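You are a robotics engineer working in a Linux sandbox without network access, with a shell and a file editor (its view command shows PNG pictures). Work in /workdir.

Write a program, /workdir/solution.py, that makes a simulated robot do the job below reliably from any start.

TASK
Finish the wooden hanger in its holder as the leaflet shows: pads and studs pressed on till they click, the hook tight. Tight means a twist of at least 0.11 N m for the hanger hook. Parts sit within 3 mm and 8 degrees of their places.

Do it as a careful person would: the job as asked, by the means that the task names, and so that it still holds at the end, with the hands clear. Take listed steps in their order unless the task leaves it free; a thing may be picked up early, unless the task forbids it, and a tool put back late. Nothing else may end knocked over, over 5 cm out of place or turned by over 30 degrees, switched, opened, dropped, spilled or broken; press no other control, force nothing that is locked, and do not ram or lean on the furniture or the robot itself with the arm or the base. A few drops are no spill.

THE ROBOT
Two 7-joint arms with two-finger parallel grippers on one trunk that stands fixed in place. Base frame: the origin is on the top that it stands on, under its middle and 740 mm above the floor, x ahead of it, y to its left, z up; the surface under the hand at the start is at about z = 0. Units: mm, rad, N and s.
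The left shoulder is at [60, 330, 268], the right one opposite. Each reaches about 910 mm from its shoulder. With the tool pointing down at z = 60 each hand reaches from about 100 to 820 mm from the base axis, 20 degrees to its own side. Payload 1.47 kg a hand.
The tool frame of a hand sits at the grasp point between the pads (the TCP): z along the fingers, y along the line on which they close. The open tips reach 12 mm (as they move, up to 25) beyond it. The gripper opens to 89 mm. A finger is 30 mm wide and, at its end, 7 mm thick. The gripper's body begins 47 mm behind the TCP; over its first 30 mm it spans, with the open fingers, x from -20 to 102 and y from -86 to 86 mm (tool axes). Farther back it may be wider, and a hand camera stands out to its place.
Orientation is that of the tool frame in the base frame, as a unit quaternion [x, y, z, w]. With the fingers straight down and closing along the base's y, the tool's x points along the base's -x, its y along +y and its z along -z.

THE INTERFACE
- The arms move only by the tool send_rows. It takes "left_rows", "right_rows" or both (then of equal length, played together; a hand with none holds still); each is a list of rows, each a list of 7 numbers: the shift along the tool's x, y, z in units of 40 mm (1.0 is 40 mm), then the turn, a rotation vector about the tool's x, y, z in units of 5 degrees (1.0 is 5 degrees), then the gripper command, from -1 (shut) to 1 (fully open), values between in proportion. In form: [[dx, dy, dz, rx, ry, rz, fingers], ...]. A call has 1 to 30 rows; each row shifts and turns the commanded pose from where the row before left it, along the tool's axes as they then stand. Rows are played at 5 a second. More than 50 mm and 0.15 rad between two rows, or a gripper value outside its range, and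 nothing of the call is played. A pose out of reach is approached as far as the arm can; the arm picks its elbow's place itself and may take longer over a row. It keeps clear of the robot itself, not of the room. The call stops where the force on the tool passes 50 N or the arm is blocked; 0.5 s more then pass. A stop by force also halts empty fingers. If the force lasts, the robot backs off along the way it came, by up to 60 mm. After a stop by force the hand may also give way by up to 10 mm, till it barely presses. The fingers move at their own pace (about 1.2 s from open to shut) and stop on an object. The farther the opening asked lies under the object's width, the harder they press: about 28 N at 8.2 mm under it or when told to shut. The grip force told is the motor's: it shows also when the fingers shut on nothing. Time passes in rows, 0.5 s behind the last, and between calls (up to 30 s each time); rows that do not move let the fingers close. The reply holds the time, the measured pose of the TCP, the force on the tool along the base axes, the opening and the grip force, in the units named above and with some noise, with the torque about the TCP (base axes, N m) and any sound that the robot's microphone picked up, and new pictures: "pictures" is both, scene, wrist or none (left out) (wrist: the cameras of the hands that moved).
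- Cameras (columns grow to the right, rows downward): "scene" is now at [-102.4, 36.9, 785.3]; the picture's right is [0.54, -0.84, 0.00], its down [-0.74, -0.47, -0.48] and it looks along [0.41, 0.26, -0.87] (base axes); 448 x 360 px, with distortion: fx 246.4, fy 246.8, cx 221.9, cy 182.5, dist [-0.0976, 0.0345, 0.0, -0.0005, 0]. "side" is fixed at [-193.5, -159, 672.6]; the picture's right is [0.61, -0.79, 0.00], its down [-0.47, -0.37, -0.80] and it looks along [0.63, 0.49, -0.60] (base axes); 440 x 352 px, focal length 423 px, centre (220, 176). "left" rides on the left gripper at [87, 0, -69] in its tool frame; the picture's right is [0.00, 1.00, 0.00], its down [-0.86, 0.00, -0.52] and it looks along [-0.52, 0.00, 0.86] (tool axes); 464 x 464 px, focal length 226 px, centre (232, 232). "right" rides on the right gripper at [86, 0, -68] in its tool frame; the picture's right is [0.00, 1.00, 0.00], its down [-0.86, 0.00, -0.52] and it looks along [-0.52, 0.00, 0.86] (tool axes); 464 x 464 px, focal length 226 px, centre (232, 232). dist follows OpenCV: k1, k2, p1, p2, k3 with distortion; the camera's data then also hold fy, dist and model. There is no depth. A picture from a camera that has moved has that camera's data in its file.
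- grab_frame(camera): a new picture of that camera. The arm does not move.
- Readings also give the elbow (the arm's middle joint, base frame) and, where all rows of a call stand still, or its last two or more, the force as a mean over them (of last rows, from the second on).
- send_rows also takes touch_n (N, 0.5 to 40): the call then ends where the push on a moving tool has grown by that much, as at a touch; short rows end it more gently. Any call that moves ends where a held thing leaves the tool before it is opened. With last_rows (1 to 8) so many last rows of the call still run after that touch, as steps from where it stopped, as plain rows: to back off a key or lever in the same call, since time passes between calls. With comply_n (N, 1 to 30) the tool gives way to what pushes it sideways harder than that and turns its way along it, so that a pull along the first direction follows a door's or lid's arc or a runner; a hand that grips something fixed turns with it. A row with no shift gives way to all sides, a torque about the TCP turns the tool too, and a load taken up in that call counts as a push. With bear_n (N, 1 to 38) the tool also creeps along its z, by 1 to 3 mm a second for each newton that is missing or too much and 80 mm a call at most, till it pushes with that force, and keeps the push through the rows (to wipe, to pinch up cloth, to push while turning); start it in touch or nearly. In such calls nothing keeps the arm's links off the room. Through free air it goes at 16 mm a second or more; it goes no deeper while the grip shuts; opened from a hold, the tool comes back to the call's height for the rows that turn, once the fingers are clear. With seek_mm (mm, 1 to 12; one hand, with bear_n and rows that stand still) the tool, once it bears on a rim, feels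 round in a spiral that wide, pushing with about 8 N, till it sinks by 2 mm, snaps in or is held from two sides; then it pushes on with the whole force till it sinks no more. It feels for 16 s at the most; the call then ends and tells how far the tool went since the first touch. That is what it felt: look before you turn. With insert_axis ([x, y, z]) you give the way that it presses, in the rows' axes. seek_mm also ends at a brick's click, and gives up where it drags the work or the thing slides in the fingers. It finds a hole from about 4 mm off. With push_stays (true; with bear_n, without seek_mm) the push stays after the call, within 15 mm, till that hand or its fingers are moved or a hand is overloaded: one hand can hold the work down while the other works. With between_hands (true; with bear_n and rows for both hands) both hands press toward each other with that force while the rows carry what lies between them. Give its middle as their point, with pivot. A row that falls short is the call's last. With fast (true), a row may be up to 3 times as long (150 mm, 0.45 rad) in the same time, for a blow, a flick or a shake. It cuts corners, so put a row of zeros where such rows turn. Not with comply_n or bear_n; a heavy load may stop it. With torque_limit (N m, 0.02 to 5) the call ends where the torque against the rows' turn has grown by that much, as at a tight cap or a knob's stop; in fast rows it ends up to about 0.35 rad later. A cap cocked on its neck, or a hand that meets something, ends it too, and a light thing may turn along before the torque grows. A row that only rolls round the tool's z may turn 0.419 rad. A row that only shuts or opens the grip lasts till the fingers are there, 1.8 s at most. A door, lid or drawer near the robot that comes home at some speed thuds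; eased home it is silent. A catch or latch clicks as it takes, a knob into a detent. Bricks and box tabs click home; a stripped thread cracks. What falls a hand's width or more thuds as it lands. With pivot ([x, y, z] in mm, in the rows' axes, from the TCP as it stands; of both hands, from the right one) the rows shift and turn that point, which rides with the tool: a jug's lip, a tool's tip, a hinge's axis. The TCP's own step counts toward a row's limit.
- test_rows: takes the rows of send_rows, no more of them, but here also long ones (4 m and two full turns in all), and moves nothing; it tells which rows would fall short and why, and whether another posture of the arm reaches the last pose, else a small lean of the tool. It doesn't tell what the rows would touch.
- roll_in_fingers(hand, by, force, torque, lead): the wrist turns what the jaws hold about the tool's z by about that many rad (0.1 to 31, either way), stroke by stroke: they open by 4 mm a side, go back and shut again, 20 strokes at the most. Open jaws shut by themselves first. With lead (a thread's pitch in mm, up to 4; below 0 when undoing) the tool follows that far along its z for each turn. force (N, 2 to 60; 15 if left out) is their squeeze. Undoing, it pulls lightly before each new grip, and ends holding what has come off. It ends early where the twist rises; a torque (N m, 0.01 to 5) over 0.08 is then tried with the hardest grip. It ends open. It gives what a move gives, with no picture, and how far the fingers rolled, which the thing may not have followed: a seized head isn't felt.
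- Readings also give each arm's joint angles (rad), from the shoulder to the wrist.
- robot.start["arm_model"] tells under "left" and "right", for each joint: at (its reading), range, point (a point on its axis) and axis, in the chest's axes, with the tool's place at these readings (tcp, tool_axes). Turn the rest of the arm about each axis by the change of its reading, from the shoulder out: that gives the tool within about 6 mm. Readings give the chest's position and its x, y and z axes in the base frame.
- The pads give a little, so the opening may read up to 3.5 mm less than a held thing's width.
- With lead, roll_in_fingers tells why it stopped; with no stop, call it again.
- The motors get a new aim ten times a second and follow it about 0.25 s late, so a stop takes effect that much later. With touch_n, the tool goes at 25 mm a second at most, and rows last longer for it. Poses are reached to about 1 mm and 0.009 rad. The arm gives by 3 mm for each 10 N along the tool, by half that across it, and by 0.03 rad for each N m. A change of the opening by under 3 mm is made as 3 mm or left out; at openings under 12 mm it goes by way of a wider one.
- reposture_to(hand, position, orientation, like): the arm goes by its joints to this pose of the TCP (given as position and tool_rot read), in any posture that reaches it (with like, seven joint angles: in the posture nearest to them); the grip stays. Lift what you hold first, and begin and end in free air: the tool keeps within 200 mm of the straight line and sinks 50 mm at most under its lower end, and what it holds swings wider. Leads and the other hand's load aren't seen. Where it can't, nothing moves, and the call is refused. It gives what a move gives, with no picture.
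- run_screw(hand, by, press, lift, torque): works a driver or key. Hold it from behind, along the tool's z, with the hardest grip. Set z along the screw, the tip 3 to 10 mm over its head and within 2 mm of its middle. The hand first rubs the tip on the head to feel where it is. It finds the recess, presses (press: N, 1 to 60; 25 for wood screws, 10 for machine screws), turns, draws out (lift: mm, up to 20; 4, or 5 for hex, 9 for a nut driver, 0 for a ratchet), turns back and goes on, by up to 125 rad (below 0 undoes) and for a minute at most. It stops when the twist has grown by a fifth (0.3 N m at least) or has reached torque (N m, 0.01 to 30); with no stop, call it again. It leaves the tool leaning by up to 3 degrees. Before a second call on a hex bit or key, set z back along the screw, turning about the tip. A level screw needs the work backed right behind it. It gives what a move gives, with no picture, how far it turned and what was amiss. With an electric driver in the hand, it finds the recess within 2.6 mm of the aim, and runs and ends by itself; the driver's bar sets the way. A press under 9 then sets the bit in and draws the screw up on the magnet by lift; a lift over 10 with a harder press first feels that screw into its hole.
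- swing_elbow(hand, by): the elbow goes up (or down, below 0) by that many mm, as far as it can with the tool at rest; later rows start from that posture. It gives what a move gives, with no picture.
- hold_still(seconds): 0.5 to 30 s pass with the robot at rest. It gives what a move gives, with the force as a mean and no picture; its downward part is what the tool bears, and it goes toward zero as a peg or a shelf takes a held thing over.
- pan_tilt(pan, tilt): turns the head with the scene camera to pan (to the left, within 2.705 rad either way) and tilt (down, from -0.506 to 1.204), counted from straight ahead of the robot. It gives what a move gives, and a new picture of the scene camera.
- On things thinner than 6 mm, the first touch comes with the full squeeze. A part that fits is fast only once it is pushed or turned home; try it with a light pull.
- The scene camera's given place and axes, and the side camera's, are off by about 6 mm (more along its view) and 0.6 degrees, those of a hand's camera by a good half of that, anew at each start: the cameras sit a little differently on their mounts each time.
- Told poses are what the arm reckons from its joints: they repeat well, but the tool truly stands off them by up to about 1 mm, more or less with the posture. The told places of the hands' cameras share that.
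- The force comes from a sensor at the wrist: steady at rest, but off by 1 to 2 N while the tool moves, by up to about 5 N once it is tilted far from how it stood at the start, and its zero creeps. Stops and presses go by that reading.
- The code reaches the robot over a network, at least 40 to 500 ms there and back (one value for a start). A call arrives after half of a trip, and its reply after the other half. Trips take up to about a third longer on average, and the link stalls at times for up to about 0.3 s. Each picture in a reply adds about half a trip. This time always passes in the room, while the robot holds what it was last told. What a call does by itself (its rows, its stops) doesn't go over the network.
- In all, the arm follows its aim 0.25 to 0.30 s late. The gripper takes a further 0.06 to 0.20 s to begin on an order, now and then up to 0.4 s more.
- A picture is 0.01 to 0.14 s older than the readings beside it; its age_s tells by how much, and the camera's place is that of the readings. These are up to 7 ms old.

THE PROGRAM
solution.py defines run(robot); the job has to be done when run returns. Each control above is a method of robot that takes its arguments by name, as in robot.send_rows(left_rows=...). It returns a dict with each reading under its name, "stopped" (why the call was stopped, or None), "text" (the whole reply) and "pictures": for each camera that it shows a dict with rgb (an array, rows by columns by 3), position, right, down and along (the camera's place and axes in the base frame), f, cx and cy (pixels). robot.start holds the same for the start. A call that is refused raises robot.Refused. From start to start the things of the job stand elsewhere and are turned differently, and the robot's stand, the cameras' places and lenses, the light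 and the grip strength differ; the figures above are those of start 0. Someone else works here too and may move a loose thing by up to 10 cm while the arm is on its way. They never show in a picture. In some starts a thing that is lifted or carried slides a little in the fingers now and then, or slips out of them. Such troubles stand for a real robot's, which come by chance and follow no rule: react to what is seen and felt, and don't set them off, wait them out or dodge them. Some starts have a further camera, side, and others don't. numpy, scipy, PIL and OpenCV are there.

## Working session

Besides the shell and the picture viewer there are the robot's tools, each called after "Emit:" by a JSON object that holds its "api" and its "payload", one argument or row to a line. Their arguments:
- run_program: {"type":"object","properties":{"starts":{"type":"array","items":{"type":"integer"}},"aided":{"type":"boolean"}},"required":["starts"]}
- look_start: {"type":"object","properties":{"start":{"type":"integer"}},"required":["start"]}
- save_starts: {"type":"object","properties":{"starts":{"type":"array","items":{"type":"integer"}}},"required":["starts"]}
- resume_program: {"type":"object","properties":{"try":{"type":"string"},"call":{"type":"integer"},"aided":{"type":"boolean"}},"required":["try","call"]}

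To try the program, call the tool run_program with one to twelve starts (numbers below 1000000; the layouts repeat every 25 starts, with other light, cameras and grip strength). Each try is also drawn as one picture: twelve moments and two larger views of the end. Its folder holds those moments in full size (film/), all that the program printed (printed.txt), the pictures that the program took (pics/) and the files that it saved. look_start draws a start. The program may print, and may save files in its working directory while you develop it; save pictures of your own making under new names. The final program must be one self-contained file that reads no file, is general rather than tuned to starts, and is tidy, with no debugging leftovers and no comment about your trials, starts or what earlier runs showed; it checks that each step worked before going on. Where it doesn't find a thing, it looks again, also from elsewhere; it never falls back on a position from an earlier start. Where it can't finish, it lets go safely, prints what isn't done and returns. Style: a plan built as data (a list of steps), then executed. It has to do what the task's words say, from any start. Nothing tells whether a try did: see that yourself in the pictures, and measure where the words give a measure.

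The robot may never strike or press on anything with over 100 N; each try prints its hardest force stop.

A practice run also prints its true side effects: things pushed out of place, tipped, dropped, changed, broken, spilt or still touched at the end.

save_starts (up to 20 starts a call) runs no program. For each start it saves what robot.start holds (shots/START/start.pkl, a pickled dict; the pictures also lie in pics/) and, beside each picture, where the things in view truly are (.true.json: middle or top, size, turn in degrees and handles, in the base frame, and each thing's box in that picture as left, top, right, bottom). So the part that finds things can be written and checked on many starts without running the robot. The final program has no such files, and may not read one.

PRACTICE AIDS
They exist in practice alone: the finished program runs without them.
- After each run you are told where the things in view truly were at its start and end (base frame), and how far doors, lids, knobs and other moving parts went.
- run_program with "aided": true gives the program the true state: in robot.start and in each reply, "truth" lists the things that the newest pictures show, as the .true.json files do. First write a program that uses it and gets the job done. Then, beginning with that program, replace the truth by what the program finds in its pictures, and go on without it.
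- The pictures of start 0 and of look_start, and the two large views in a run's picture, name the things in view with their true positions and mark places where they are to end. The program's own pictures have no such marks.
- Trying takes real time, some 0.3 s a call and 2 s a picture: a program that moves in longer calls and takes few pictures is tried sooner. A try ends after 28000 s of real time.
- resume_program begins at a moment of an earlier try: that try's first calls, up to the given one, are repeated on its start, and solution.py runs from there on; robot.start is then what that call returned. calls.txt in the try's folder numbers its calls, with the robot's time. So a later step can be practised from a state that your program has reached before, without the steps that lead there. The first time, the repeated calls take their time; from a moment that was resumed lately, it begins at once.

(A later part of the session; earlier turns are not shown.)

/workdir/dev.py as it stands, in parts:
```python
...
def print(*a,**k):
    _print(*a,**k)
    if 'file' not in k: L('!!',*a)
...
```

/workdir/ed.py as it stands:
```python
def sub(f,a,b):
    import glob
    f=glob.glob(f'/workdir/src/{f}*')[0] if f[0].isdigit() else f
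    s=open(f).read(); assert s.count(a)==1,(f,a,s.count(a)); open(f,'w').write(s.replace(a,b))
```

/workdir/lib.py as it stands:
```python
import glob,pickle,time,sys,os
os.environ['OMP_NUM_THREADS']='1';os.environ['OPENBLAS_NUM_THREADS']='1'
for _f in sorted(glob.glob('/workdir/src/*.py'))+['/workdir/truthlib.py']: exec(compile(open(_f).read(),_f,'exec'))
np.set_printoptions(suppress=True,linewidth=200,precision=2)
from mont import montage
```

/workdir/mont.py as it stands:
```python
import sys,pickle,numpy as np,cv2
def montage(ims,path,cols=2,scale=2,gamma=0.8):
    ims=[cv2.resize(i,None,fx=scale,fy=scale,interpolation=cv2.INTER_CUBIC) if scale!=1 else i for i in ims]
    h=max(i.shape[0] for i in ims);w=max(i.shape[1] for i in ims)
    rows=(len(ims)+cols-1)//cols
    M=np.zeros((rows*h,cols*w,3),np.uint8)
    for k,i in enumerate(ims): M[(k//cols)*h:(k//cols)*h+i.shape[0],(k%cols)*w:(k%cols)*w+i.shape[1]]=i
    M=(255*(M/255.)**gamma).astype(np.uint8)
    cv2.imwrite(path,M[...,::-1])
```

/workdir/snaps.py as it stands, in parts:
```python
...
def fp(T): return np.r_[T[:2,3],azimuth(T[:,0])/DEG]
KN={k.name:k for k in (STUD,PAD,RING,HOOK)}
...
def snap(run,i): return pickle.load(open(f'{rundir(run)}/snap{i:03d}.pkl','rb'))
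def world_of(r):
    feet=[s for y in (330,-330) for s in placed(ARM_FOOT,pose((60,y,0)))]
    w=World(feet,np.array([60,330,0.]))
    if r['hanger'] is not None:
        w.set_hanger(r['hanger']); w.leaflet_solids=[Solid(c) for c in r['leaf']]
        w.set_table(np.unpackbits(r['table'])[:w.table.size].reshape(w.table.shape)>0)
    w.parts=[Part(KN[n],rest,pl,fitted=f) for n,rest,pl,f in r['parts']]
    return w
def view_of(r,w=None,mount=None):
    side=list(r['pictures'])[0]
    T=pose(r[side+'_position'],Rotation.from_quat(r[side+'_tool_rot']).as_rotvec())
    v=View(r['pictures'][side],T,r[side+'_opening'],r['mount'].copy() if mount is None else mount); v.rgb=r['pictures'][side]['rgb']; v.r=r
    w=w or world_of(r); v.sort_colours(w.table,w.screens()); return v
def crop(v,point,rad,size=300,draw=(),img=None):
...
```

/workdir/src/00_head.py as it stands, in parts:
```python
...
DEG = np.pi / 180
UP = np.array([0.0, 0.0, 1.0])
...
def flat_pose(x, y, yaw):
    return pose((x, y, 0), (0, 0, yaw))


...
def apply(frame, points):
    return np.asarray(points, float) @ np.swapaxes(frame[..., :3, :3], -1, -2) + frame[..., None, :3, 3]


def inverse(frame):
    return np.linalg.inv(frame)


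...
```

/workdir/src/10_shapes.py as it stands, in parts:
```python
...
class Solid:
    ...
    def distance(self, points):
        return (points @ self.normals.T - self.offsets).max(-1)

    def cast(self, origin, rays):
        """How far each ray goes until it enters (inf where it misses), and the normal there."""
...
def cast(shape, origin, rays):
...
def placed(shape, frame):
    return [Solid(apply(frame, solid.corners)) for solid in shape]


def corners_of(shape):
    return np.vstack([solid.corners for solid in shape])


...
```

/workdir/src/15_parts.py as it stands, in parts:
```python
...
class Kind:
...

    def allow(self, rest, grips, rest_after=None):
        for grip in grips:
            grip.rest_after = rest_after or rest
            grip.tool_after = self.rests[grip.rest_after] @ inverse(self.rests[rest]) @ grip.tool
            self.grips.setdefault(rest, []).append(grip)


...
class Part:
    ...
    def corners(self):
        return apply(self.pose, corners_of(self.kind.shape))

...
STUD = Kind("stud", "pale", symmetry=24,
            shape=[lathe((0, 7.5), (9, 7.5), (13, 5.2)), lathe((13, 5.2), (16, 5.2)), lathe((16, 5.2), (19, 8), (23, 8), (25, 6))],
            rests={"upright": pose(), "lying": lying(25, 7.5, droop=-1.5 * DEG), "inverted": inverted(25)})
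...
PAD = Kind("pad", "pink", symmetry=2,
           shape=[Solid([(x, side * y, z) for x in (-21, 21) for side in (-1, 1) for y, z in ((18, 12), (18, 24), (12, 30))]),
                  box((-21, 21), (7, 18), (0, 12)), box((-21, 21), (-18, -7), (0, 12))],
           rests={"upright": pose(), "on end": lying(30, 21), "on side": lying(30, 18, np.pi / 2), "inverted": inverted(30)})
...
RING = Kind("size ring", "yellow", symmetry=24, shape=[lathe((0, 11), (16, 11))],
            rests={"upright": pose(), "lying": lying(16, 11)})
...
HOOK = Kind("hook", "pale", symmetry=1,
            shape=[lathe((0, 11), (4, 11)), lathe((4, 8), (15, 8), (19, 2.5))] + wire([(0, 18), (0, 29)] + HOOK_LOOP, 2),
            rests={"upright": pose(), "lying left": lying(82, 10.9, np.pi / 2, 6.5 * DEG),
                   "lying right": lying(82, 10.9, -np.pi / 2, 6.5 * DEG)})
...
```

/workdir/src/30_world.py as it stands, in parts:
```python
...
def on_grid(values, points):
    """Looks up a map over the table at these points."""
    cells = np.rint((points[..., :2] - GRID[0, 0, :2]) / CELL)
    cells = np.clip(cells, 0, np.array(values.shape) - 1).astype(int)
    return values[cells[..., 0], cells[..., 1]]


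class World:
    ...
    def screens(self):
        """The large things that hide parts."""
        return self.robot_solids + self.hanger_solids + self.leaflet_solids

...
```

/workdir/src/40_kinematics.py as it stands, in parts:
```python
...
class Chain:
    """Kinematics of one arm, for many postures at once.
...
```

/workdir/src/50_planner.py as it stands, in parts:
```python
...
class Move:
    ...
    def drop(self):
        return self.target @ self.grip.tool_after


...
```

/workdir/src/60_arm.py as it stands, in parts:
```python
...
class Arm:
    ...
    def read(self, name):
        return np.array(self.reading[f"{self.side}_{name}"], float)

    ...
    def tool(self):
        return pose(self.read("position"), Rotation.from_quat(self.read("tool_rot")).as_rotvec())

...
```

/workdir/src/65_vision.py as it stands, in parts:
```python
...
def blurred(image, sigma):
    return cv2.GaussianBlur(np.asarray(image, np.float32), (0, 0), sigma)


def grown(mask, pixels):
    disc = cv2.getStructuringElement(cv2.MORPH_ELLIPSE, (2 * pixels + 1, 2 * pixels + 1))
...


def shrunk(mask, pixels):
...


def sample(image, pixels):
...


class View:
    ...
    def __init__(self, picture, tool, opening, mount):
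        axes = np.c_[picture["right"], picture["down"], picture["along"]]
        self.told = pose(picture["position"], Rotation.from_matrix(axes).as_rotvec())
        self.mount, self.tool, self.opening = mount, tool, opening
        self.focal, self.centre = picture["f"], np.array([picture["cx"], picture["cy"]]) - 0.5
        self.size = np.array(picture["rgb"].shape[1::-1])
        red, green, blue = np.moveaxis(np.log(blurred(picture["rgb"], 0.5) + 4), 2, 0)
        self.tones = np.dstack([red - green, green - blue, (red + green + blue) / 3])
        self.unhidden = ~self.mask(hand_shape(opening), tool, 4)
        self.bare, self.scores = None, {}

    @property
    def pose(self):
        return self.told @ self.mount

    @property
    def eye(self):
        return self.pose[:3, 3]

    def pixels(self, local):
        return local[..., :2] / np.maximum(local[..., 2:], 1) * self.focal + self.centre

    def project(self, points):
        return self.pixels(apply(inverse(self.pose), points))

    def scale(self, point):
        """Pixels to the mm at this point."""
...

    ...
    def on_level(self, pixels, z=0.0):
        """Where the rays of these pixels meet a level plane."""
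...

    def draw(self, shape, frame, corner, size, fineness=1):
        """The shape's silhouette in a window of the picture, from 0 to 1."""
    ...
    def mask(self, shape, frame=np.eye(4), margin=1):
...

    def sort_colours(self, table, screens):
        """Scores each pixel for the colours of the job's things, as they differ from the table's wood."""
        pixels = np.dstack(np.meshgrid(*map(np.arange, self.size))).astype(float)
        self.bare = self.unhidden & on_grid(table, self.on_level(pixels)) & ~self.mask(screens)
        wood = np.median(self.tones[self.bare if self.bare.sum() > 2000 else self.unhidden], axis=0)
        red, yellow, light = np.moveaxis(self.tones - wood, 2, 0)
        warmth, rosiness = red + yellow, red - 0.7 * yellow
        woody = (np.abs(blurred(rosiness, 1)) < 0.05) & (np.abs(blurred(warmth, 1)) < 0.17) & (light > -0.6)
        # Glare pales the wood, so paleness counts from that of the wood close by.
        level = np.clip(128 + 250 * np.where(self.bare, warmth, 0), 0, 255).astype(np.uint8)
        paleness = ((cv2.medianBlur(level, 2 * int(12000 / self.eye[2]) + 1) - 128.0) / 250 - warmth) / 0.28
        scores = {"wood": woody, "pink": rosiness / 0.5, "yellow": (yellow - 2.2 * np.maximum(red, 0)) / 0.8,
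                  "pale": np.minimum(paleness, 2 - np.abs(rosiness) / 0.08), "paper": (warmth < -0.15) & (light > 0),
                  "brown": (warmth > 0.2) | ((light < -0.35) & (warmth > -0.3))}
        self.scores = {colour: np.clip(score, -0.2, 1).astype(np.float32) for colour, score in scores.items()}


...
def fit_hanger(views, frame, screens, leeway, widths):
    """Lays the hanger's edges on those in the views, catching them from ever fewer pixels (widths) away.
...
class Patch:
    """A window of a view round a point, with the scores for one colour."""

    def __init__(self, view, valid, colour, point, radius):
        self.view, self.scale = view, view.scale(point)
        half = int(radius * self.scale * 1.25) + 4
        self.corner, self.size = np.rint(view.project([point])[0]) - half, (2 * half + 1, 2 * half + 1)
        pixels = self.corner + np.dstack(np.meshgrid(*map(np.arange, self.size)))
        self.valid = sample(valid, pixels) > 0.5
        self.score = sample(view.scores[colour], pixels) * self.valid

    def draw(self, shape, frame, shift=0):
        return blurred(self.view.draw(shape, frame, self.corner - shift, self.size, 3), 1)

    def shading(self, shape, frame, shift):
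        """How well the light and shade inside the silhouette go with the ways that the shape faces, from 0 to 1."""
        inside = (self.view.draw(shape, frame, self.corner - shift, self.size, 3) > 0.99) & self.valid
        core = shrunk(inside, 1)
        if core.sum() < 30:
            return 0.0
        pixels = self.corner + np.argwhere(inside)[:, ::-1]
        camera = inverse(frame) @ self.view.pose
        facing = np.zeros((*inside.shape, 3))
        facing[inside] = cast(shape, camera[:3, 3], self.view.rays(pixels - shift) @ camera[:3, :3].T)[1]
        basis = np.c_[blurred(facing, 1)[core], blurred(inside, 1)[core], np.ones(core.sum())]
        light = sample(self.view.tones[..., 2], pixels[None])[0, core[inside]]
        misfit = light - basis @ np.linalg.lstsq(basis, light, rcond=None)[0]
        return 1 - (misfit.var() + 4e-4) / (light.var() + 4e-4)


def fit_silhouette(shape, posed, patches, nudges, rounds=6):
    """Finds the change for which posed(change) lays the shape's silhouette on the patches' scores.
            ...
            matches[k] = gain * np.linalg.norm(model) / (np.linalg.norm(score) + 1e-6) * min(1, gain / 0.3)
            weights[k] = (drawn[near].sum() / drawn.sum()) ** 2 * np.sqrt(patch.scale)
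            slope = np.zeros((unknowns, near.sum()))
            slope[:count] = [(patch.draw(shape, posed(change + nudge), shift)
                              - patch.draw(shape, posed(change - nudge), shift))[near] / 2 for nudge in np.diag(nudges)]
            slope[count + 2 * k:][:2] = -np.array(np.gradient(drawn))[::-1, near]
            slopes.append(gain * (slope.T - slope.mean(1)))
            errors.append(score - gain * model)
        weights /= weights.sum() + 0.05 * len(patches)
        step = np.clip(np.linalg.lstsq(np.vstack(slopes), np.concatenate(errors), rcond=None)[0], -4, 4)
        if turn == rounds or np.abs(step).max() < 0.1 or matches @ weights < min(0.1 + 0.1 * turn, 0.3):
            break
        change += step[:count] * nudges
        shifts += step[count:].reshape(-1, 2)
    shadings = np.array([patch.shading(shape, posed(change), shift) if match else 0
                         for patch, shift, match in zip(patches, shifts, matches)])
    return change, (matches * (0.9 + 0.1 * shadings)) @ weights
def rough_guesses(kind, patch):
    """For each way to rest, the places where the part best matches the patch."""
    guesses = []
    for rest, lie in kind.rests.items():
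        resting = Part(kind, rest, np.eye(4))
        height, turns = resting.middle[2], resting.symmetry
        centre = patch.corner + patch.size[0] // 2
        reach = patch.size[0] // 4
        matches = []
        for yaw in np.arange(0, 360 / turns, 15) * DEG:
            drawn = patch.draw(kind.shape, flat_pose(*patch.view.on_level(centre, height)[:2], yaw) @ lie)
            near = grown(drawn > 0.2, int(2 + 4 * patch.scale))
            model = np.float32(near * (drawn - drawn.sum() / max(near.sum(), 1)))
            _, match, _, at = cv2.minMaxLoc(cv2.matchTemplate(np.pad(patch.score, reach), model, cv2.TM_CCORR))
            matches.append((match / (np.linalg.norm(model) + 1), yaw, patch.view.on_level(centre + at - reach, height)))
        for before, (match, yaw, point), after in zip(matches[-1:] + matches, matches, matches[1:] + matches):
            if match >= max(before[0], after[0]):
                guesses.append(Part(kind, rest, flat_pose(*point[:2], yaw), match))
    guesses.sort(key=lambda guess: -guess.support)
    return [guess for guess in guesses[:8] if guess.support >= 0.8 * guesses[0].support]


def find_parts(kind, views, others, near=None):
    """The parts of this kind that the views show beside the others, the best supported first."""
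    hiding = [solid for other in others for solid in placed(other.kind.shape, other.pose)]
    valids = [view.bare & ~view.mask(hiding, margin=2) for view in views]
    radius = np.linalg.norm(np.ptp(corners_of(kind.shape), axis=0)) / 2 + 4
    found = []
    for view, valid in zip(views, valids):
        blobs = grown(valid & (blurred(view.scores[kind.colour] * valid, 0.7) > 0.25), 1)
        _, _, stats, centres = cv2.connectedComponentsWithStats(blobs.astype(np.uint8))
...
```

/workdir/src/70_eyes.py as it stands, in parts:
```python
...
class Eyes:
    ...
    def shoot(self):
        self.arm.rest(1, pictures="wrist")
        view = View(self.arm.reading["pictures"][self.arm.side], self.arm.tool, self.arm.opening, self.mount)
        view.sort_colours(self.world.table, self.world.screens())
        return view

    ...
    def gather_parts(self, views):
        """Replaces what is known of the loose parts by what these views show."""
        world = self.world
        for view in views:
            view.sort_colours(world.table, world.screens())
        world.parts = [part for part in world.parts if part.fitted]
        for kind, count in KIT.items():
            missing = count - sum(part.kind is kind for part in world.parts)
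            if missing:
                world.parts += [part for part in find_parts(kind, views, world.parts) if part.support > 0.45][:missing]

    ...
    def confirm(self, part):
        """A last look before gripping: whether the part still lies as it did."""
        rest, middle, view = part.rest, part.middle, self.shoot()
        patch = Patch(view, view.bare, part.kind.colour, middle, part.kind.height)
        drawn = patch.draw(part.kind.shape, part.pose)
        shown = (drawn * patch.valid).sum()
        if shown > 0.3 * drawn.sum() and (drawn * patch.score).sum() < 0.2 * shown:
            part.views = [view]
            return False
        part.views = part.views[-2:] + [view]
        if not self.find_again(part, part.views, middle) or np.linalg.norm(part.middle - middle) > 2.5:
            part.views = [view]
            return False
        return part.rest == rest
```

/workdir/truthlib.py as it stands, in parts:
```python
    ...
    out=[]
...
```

View /workdir/v/a.png

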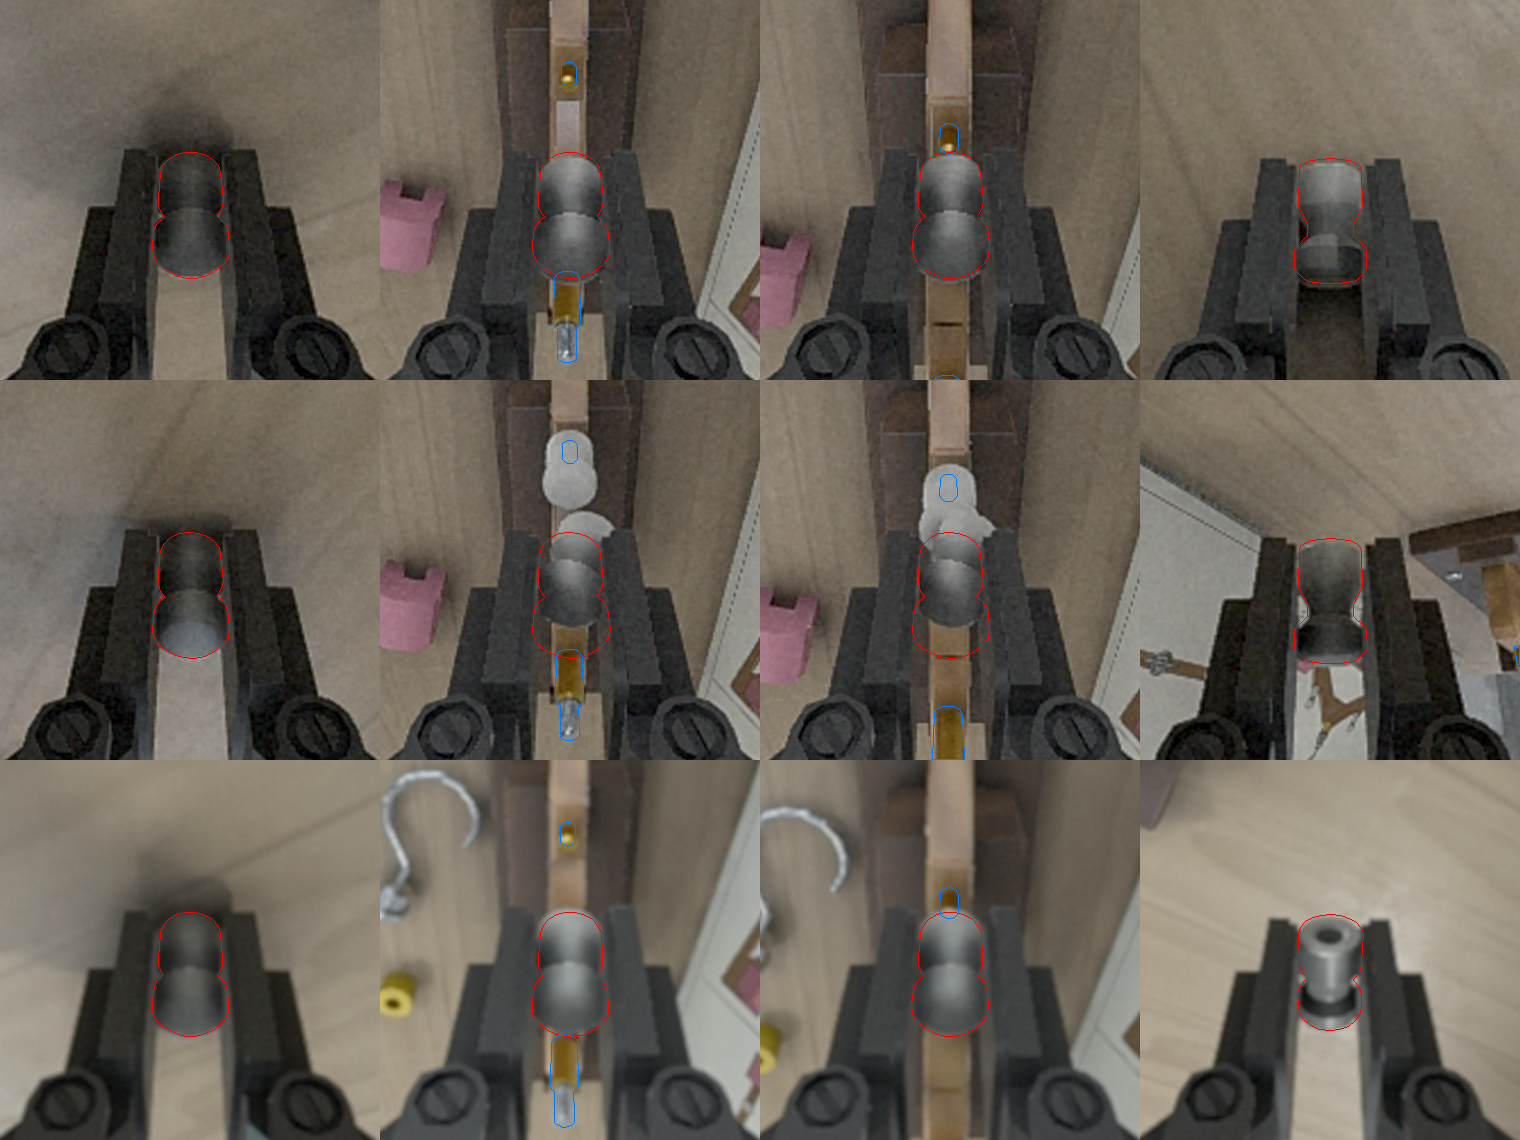

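```bash
cd /workdir && cat > t.py <<'EOF'
from snaps import *
import lib
_ve=visible_edges
for run,a,b,c,found in [('015_start0',23,24,25,(2.5,-1)),('015_start2',23,24,25,(1.3,.9)),('015_start3',33,34,35,(.4,.1))]:
    va,vb,vc,vd=[view_of(snap(run,i)) for i in (a,b,c,c+1)]; r=vc.r; n,rest,g,drop=r['load']; k=KN[n]; H=r['hanger']
    pl=vb.tool@inverse(g); pl=flat_pose(*fp(pl)*(1,1,DEG))
    ch,s=fit_silhouette(k.shape,lambda ch:pl@flat_pose(*ch,0),[Patch(va,va.bare,k.colour,pl[:3,3]+12*UP,21)],(.7,.7))
    off=(drop@inverse(g))[:3,:2]@ch@H[:3,:3]
    print(run,'in-hand',off,s,'found',found)
    home=(inverse(H)@drop@inverse(g))[:3,3]
    for R in (45,70,500):
        def ve(*a):
            p,q=_ve(*a); m=np.linalg.norm(p-home,axis=1)<R; return p[m],q[m]
        lib.visible_edges=ve
        o=[]
        for v in (vc,vd):
            H2=fit_hanger([v],H,placed(k.shape,v.tool@inverse(g)),[2,2,.002]+[1e-6]*6,(2,1.2,1))
            o.append(apply(inverse(H)@H2,[home])[0,:2]-home[:2])
        print('  ',R,*o,'->',o[0]-off[:2])
EOF
python3 t.py
```

```text
015_start0 in-hand [ 0.39 -0.47  0.  ] 0.9156435794504566 found (2.5, -1)
   45 [-0.01  0.19] [-0.41  0.08] -> [-0.39  0.66]
   70 [0.25 0.18] [0.3  0.11] -> [-0.14  0.65]
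   500 [-0.05  0.11] [0.1  0.13] -> [-0.44  0.58]
015_start2 in-hand [-0.07 -0.68  0.  ] 0.9066624190836022 found (1.3, 0.9)
   45 [ 0.62 -0.11] [-0.74 -0.11] -> [0.69 0.57]
   70 [ 0.69 -0.1 ] [ 0.96 -0.07] -> [0.77 0.58]
   500 [ 0.49 -0.14] [ 0.34 -0.08] -> [0.57 0.55]
015_start3 in-hand [ 0.66 -0.31  0.  ] 0.890144651639345 found (0.4, 0.1)
   45 [0.09 0.05] [-0.56 -0.04] -> [-0.56  0.36]
   70 [0.3  0.07] [ 0.6  -0.02] -> [-0.35  0.38]
   500 [0.23 0.01] [ 0.82 -0.07] -> [-0.43  0.32]
```

```bash
cd /workdir && tail -32 runs/015_start3/calls.txt | cut -c1-160 | head -14; cat > t.py <<'EOF'
from snaps import *
r=snap('015_start3',48); w=world_of(r); st=pickle.load(open('shots/3/start.pkl','rb')); c=Chain(st['arm_model']['left'],pose(st['chest position']))
print([(p.kind.name,p.rest,fp(p.place)) for p in w.parts], r['left_joint angles'], c.low,c.high)
I=[]
for run,ids in (('015_start3',range(7)),('015_start3',range(37,44)),('015_start0',range(7))):
    r=snap(run,ids[-1]+1); w=world_of(r); V=[view_of(snap(run,i),w,r['mount']) for i in ids]
    for k in (PAD,RING,STUD,HOOK):
        F=find_parts(k,V,[p for p in w.parts if p.kind.colour!='pale' and p.kind is not k]); print(k.name,[(p.rest,fp(p.place).round().tolist(),round(float(p.support),2)) for p in F[:4]])
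    if ids[0]==0 and run[-1]=='3': I+=[crop(v,(442,372,41),70,220,[(HOOK.shape,flat_pose(442,372,112*DEG))],v.scores['pale']*v.bare) for v in V]+[crop(v,(442,372,41),70,220) for v in V]
    elif ids[0]: I+=[crop(v,(348,317,15),50,220) for v in V]
    else: I+=[crop(v,(246,373,15),50,220) for v in V]
montage(I,'v/a.png',7,1,.8)
EOF
python3 t.py
```

```text
228 483.2 s test_rows
229 485.1 s send_rows
230 486.2 s send_rows
231 487.6 s swing_elbow
232 489.2 s swing_elbow
233 490.7 s swing_elbow
234 492.2 s swing_elbow
235 493.9 s swing_elbow
236 495.4 s swing_elbow
237 496.9 s swing_elbow
238 498.4 s swing_elbow
239 500.1 s swing_elbow
240 501.6 s swing_elbow
241 503.1 s swing_elbow
[('stud', 'upright', array([480.06, 324.31,  33.29])), ('pad', 'upright', array([188.87, 235.53,   8.89])), ('pad', 'inverted', array([347.84, 316.81,  60.51])), ('size ring', 'upright', array([373.36, 155.69,   0.7 ])), ('hook', 'lying right', array([ 465.96,  414.07, -147.26])), ('stud', 'lying', array([278.48, 302.2 , -91.53]))] [0.141, 0.688, 0.269, 1.669, -2.712, -0.946, 1.129] [-3.05 -2.02 -3.05 -0.05 -3.05 -1.66 -3.05] [3.05 2.06 3.05 3.16 3.05 3.11 3.05]
pad [('upright', [189.0, 236.0, 9.0], 0.91), ('upright', [349.0, 316.0, 61.0], 0.9), ('on end', [369.0, 346.0, 45.0], 0.02)]
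size ring [('upright', [374.0, 155.0, -1.0], 0.82)]
stud [('lying', [280.0, 303.0, -90.0], 0.89), ('lying', [279.0, 244.0, 35.0], 0.87), ('upright', [440.0, 372.0, -1.0], 0.65), ('inverted', [638.0, 393.0, 0.0], 0.21)]
hook [('upright', [280.0, 303.0, 138.0], 0.57), ('upright', [442.0, 374.0, -70.0], 0.55), ('lying right', [258.0, 222.0, 46.0], 0.51), ('upright', [281.0, 246.0, 178.0], 0.5)]
pad [('upright', [189.0, 236.0, 9.0], 0.9), ('inverted', [348.0, 317.0, 61.0], 0.83), ('on end', [213.0, 252.0, -120.0], 0.05)]
size ring [('upright', [373.0, 156.0, 1.0], 0.82)]
stud [('lying', [280.0, 303.0, -90.0], 0.87), ('lying', [440.0, 398.0, -149.0], 0.59), ('lying', [490.0, 436.0, -36.0], 0.46), ('lying', [69.0, -11.0, -125.0], 0.45)]
hook [('lying right', [466.0, 414.0, -147.0], 0.54), ('upright', [279.0, 301.0, 86.0], 0.53), ('lying left', [502.0, 442.0, -177.0], 0.37), ('lying left', [-5.0, -73.0, -179.0], 0.24)]
pad [('upright', [333.0, 387.0, 33.0], 0.9), ('upright', [245.0, 375.0, 105.0], 0.89)]
size ring [('upright', [332.0, 133.0, -3.0], 0.83)]
stud [('lying', [204.0, 101.0, 104.0], 0.88), ('lying', [293.0, 222.0, -6.0], 0.84), ('lying', [363.0, 207.0, -130.0], 0.68), ('lying', [379.0, 252.0, 45.0], 0.51)]
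hook [('lying right', [381.0, 226.0, -134.0], 0.73), ('upright', [204.0, 100.0, 117.0], 0.59), ('upright', [293.0, 221.0, 82.0], 0.54), ('lying right', [265.0, 231.0, -15.0], 0.48)]
```

View /workdir/v/a.png

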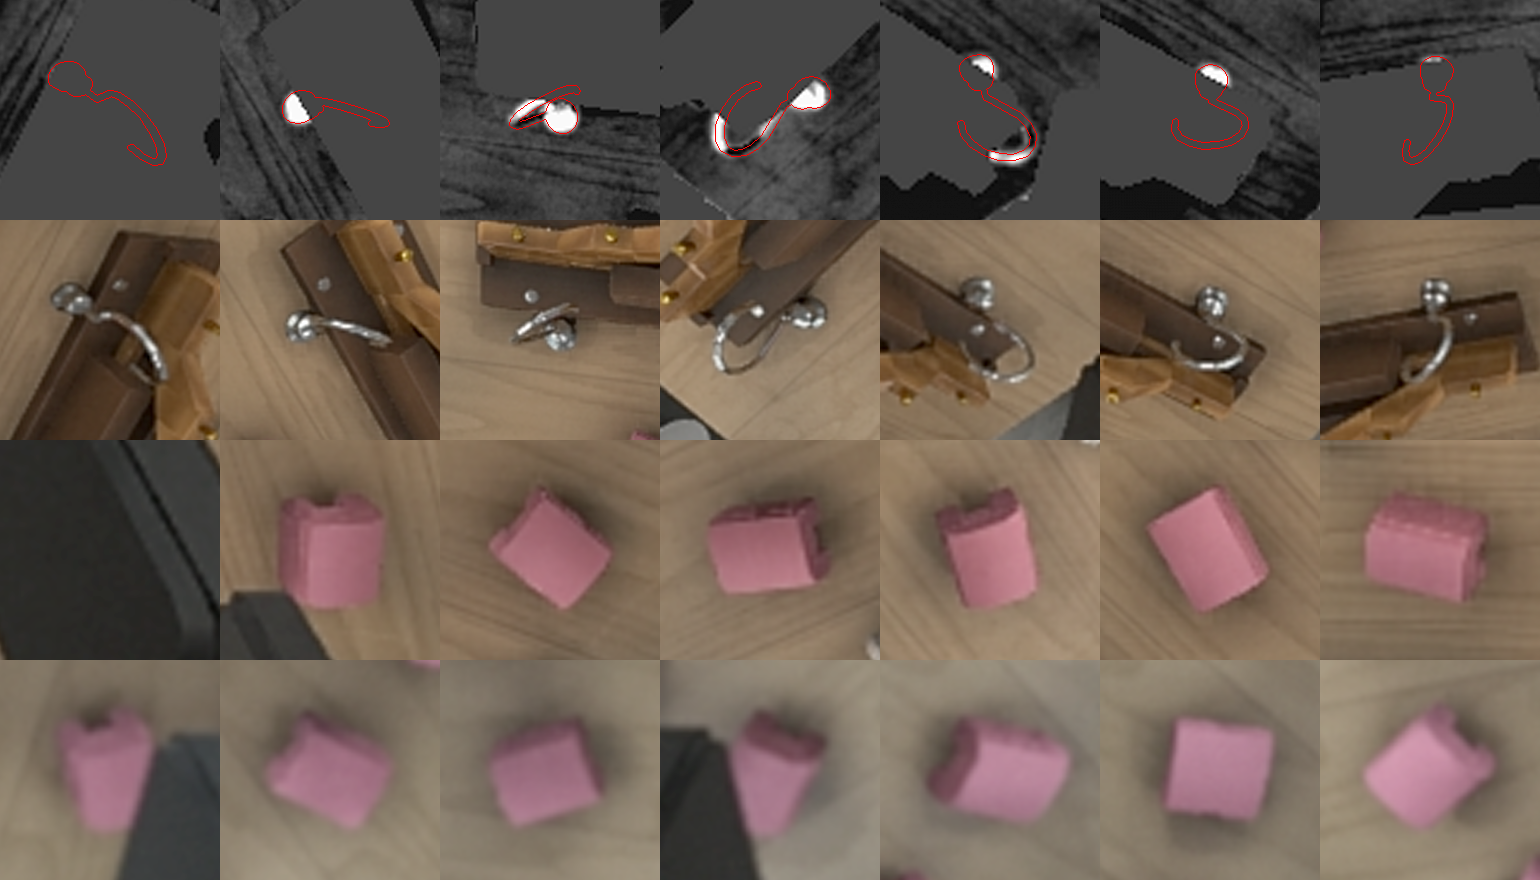

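```bash
cd /workdir && cat > e.py <<'EOF'
from ed import sub
# ---- vision
sub('65','''        self.bare, self.scores = None, {}
''','''        self.plain, self.hanger_solids, self.scores = None, [], {}
''')
sub('65','''    def sort_colours(self, table, screens):
        """Scores each pixel for the colours of the job's things, as they differ from the table's wood."""
        pixels = np.dstack(np.meshgrid(*map(np.arange, self.size))).astype(float)
        self.bare = self.unhidden & on_grid(table, self.on_level(pixels)) & ~self.mask(screens)
        wood = np.median(self.tones[self.bare if self.bare.sum() > 2000 else self.unhidden], axis=0)
''','''    def sort_colours(self, world):
        """Scores each pixel for the colours of the job's things, as they differ from the table's wood.

        The parts stand out where the background is plain: the table, the holder or the hanger.
        """
        pixels = np.dstack(np.meshgrid(*map(np.arange, self.size))).astype(float)
        table = on_grid(world.table, self.on_level(pixels)) & ~self.mask(world.robot_solids + world.leaflet_solids)
        hanger = self.mask(world.hanger_solids)
        self.plain, self.hanger_solids = self.unhidden & (table | shrunk(hanger, 4)), world.hanger_solids
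        bare = self.plain & ~hanger
        wood = np.median(self.tones[bare if bare.sum() > 2000 else self.unhidden], axis=0)
''')
sub('65','np.where(self.bare, warmth, 0)','np.where(bare, warmth, 0)')
sub('65','''    """A window of a view round a point, with the scores for one colour."""

    def __init__(self, view, valid, colour, point, radius):
''','''    """A window of a view round a point, with the scores for one colour, less what hides any of the given corners."""

    def __init__(self, view, valid, colour, point, radius, corners):
''')
sub('65','''        self.valid = sample(valid, pixels) > 0.5
''','''        hiding = [solid for solid in view.hanger_solids if (solid.cast(view.eye, corners - view.eye)[0] < 0.98).any()]
        self.valid = (sample(valid, pixels) > 0.5) & ~grown(view.draw(hiding, np.eye(4), self.corner, self.size) > 0, 1)
''')
sub('65','''    guesses.sort(key=lambda guess: -guess.support)
    return [guess for guess in guesses[:8] if guess.support >= 0.8 * guesses[0].support]
''','''    guesses.sort(key=lambda guess: -guess.support)
    return [guess for k, guess in enumerate(guesses) if guess.support >= 0.7 * guesses[0].support
            and sum(better.rest == guess.rest for better in guesses[:k]) < 3]
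''')
s=open('src/65_vision.py').read()
a=s.index('def find_parts')
s=s[:a]+'''def blobs(view, valid, colour):
    """The area, the centre and the extent of each blob of this colour, in pixels."""
    coloured = grown(valid & (blurred(view.scores[colour] * valid, 0.7) > 0.25), 1)
    _, _, stats, centres = cv2.connectedComponentsWithStats(coloured.astype(np.uint8))
    return zip(stats[1:, 4], centres[1:], stats[1:, 2:4].max(1))


def refine(part, views, valids):
    """Moves the part to where it best matches the valid pixels of the views."""
    kind, place = part.kind, part.place
    patches = [Patch(*seen, kind.colour, part.middle, kind.radius, part.corners[::3]) for seen in zip(views, valids)]
    change, part.support = fit_silhouette(kind.shape, lambda change: place @ flat_pose(*change) @ kind.rests[part.rest],
                                          [patch for patch in patches if patch.valid.any()], (0.7, 0.7, 1 / kind.radius))
    part.place = place @ flat_pose(*change)
    return part


def find_parts(kind, views, others, near=None):
    """The parts of this kind that the views show beside the others, the best supported first."""
    hiding = [solid for other in others for solid in placed(other.kind.shape, other.pose)]
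    valids = [view.plain & ~view.mask(hiding, margin=3) for view in views]
    leads = []
    for view, valid in zip(views, valids):
        for area, centre, extent in blobs(view, valid, kind.colour):
            point = view.on_level(centre, 10 if near is None else near[2])
            if 0.45 < extent / view.scale(point) / kind.radius < 7 and (near is None or np.linalg.norm(point - near) < kind.radius + 15):
                leads.append((area, view, valid, centre, point))
    found = []
    for _, view, valid, centre, point in sorted(leads, key=lambda lead: -lead[0]):
        if sum(part.support for part in found
               if np.linalg.norm(view.project([part.middle])[0] - centre) < 0.6 * kind.radius * view.scale(point)) < 1.3:
            guesses = rough_guesses(kind, Patch(view, valid, kind.colour, point, 1.3 * kind.radius, np.array([point + 30 * UP])))
            found += sorted([refine(guess, views, valids) for guess in guesses], key=lambda part: -part.support)[:1]
    found.sort(key=lambda part: -part.support)
    return [part for k, part in enumerate(found)
            if all(np.linalg.norm(part.middle - better.middle) > 0.7 * kind.radius for better in found[:k])]
'''
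open('src/65_vision.py','w').write(s)
sub('65','weights /= weights.sum() + 0.05 * len(patches)','weights /= weights.sum() + 0.1')
sub('15','''    def allow(self''','''    @property
    def radius(self):
        return np.linalg.norm(np.ptp(corners_of(self.shape), axis=0)) / 2 + 4

    def allow(self''')
sub('70','view.sort_colours(self.world.table, self.world.screens())','view.sort_colours(self.world)')
sub('70','view.sort_colours(world.table, world.screens())','view.sort_colours(world)')
sub('70','Patch(view, view.bare, part.kind.colour, middle, part.kind.height)','Patch(view, view.plain, part.kind.colour, middle, part.kind.radius, part.corners)')
sub('snaps.py','v.sort_colours(w.table,w.screens())','v.sort_colours(w)')
EOF
python3 e.py; cat > t.py <<'EOF'
from snaps import *
I=[]
for run,ids in (('015_start3',range(11)),('015_start3',range(37,44)),('015_start0',range(11)),('015_start2',range(11))):
    r=snap(run,ids[-1]+1); w=world_of(r); V=[view_of(snap(run,i),w,r['mount']) for i in ids]; P=[]
    for k,n in ((PAD,2),(RING,1),(STUD,2),(HOOK,1)):
        t=time.time(); F=find_parts(k,V,P); P+=[p for p in F[:n] if p.support>.76]; print(k.name,[(p.rest,fp(p.place).round().tolist(),round(float(p.support),2)) for p in F[:n+2]],round(time.time()-t))
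    if ids[0]==0: I+=[crop(v,w.hanger[:3,3]+30*UP,190,300,[],v.scores['pale']*v.plain) for v in V[2:11:2]]
montage(I,'v/a.png',5,1,1)
EOF
python3 t.py
```

```text
pad [('upright', [349.0, 316.0, 60.0], 0.97), ('upright', [189.0, 236.0, 9.0], 0.96), ('on end', [409.0, 137.0, 178.0], 0.18), ('upright', [465.0, 400.0, 76.0], 0.14)] 12
size ring [('upright', [373.0, 156.0, -5.0], 0.86), ('lying', [506.0, 424.0, 165.0], 0.02), ('upright', [427.0, 94.0, 0.0], 0.02)] 2
stud [('lying', [279.0, 303.0, -90.0], 0.94), ('lying', [279.0, 244.0, 35.0], 0.92), ('upright', [439.0, 372.0, -5.0], 0.7), ('lying', [636.0, 393.0, 29.0], 0.62)] 14
hook [('upright', [442.0, 374.0, 115.0], 0.67), ('lying right', [472.0, 386.0, -158.0], 0.63), ('lying left', [459.0, 343.0, 123.0], 0.55)] 35
pad [('upright', [189.0, 236.0, 9.0], 0.96), ('upright', [348.0, 316.0, 60.0], 0.94), ('on side', [414.0, 140.0, 167.0], 0.19), ('inverted', [420.0, 166.0, 74.0], 0.15)] 8
size ring [('upright', [373.0, 156.0, -1.0], 0.87), ('lying', [506.0, 215.0, 120.0], 0.03), ('lying', [522.0, 302.0, 60.0], 0.02)] 1
stud [('lying', [280.0, 303.0, -90.0], 0.93), ('lying', [442.0, 399.0, -147.0], 0.63), ('lying', [69.0, -11.0, -125.0], 0.6), ('lying', [470.0, 439.0, -161.0], 0.47)] 7
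hook [('lying right', [466.0, 414.0, -147.0], 0.61), ('lying left', [-57.0, -104.0, 59.0], 0.38), ('upright', [75.0, -5.0, 1.0], 0.36)] 7
pad [('upright', [245.0, 375.0, 104.0], 0.95), ('upright', [332.0, 387.0, 33.0], 0.95), ('inverted', [389.0, 65.0, 77.0], 0.15), ('inverted', [439.0, 218.0, 1.0], 0.11)] 5
size ring [('upright', [332.0, 133.0, -1.0], 0.88), ('lying', [473.0, 93.0, 105.0], 0.05), ('upright', [492.0, 356.0, 0.0], 0.02)] 1
stud [('lying', [204.0, 101.0, 104.0], 0.93), ('lying', [292.0, 223.0, -6.0], 0.91), ('lying', [361.0, 206.0, -136.0], 0.71), ('lying', [411.0, 234.0, -102.0], 0.6)] 14
hook [('lying right', [381.0, 226.0, -135.0], 0.79), ('lying right', [362.0, 169.0, 98.0], 0.46), ('upright', [455.0, -38.0, -29.0], 0.43)] 23
pad [('upright', [274.0, 335.0, 5.0], 0.96), ('upright', [329.0, 240.0, 62.0], 0.95), ('upright', [447.0, 436.0, 74.0], 0.14), ('inverted', [380.0, 164.0, 77.0], 0.14)] 21
size ring [('upright', [248.0, 516.0, 6.0], 0.81), ('lying', [490.0, 304.0, 90.0], 0.02), ('lying', [440.0, 150.0, 60.0], 0.01)] 2
stud [('lying', [318.0, 50.0, 164.0], 0.93), ('lying', [381.0, 356.0, -9.0], 0.9), ('lying', [257.0, 231.0, -33.0], 0.62), ('lying', [225.0, 273.0, -1.0], 0.57)] 19
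hook [('lying right', [237.0, 245.0, -33.0], 0.74), ('lying left', [293.0, 246.0, -152.0], 0.53), ('upright', [577.0, 378.0, -14.0], 0.37)] 27
```

View /workdir/v/a.png

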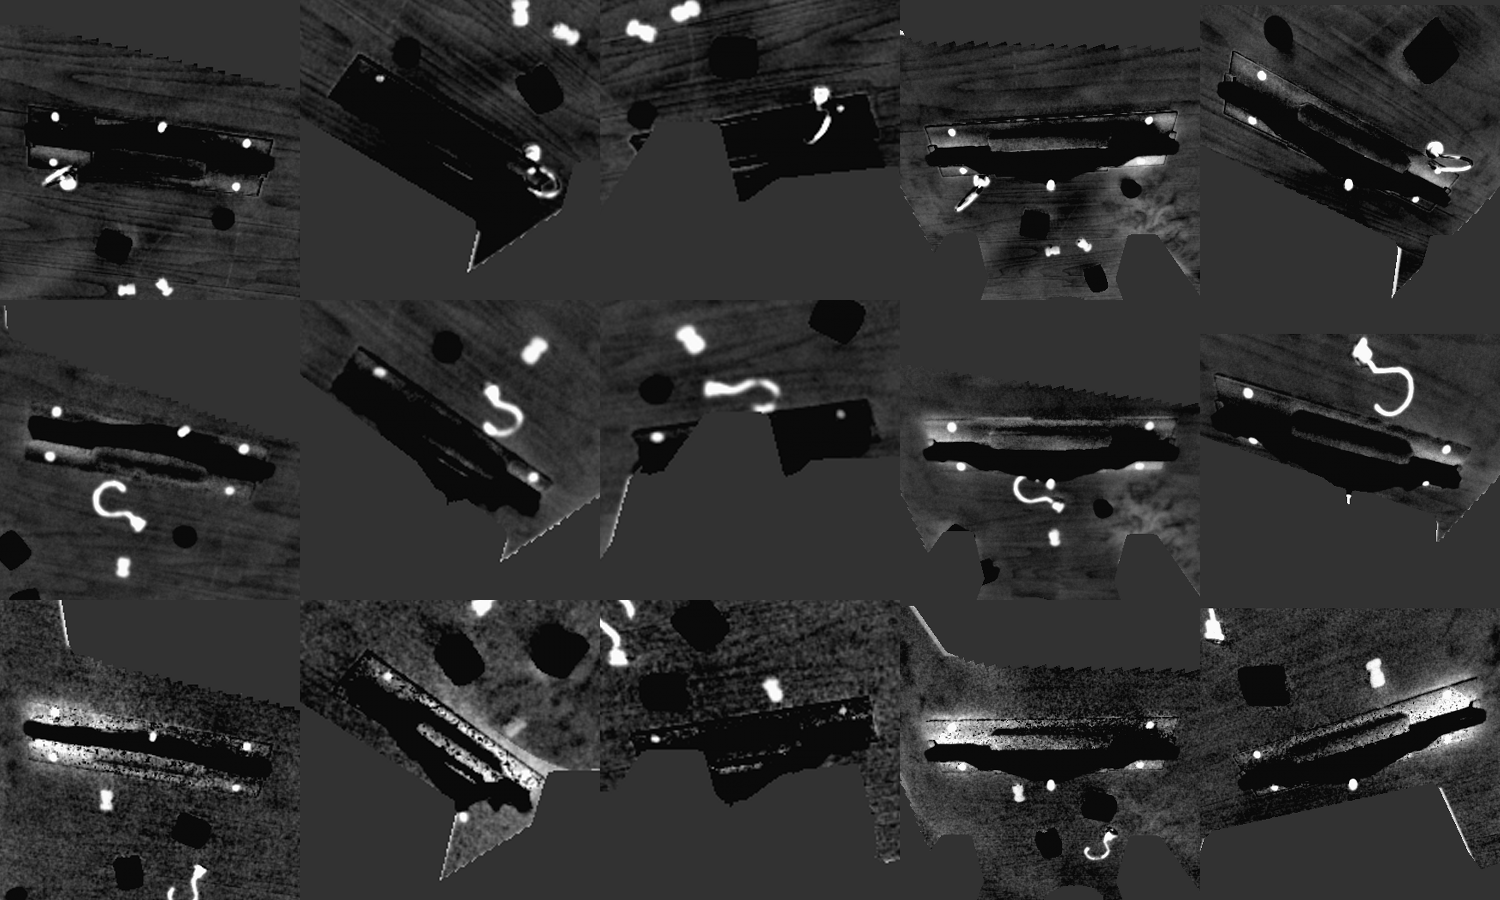

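```bash
cd /workdir && cat > e.py <<'EOF'
from ed import sub
sub('65','''        # Glare pales the wood, so paleness counts from that of the wood close by.
        level = np.clip(128 + 250 * np.where(bare, warmth, 0), 0, 255).astype(np.uint8)
        paleness = ((cv2.medianBlur(level, 2 * int(12000 / self.eye[2]) + 1) - 128.0) / 250 - warmth) / 0.28
''','''        # Glare pales the wood, so paleness counts from that of the wood close by. It pales the dark holder, too.
        nearest = ndimage.distance_transform_edt(~shrunk(bare, 3), return_distances=False, return_indices=True)
        level = np.clip(128 + 250 * warmth[tuple(nearest)], 0, 255).astype(np.uint8)
        paleness = ((cv2.medianBlur(level, 2 * int(12000 / max(self.eye[2], 100)) + 1) - 128.0) / 250 - warmth) / 0.28
        paleness *= np.where(hanger, np.clip((light + 0.55) / 0.4, 0, 1) * (paleness > 0), 1)
''')
sub('65','''    change, part.support = fit_silhouette(kind.shape, lambda change: place @ flat_pose(*change) @ kind.rests[part.rest],
                                          [patch for patch in patches if patch.valid.any()], (0.7, 0.7, 1 / kind.radius))
    part.place = place @ flat_pose(*change)
''','''    patches = sorted(patches, key=lambda patch: -patch.valid.mean() ** 2 * patch.scale)[:5]
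    change, part.support = fit_silhouette(kind.shape, lambda change: place @ flat_pose(*change) @ kind.rests[part.rest],
                                          [patch for patch in patches if patch.valid.any()], (0.7, 0.7, 1 / kind.radius))
    part.place = place @ flat_pose(*change)
    if any(solid.distance(part.corners + 3 * UP).min() < -5 for solid in views[0].hanger_solids):
        part.support = 0.0
''')
sub('65','weights /= weights.sum() + 0.1','weights /= weights.sum() + 0.12')
sub('65','''        self.view, self.scale = view, view.scale(point)
''','''        self.view, self.scale = view, min(view.scale(point), 2.5)
''')
EOF
python3 e.py; cat > t.py <<'EOF'
from snaps import *
I=[]
for run,ids in (('015_start3',range(11)),('015_start0',range(11)),('015_start2',range(11))):
    r=snap(run,ids[-1]+1); w=world_of(r); V=[view_of(snap(run,i),w,r['mount']) for i in ids]; P=[]
    for k,n in ((STUD,2),(HOOK,1)):
        t=time.time(); F=find_parts(k,V,P); P+=[p for p in F[:n] if p.support>.76]; print(k.name,[(p.rest,fp(p.place).round().tolist(),round(float(p.support),2)) for p in F[:n+2]],round(time.time()-t))
    p=F[0]; V+=[view_of(snap(run,i),w) for i in range(11,13 if '3' in run[-1] else 33)]
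    V=sorted(V,key=lambda v:-v.scale(p.middle)*sample(v.plain,v.project(p.corners)[None]).mean()**4)[:4]
    I+=[crop(v,p.middle,58,380,[(HOOK.shape,p.pose)]) for v in V]
montage(I,'v/a.png',4,1,.8)
EOF
python3 t.py
```

```text
stud [('lying', [279.0, 303.0, -90.0], 0.93), ('lying', [279.0, 244.0, 35.0], 0.9), ('upright', [437.0, 374.0, -0.0], 0.69), ('upright', [629.0, 387.0, -7.0], 0.55)] 8
hook [('upright', [442.0, 375.0, -63.0], 0.65), ('upright', [633.0, 390.0, -4.0], 0.46), ('lying left', [-41.0, -73.0, -90.0], 0.22)] 8
stud [('lying', [204.0, 101.0, 102.0], 0.92), ('lying', [292.0, 223.0, -6.0], 0.89), ('lying', [360.0, 206.0, -138.0], 0.68), ('lying', [411.0, 234.0, 76.0], 0.52)] 8
hook [('lying right', [381.0, 226.0, -135.0], 0.81), ('upright', [454.0, -37.0, -29.0], 0.41), ('lying right', [458.0, 1.0, -97.0], 0.32)] 6
stud [('lying', [318.0, 50.0, 164.0], 0.92), ('lying', [381.0, 356.0, -9.0], 0.91), ('lying', [256.0, 230.0, -34.0], 0.62), ('lying', [225.0, 272.0, -170.0], 0.53)] 9
hook [('lying right', [238.0, 245.0, -33.0], 0.78), ('lying left', [281.0, 258.0, -125.0], 0.41), ('upright', [574.0, 374.0, -1.0], 0.4)] 9
```

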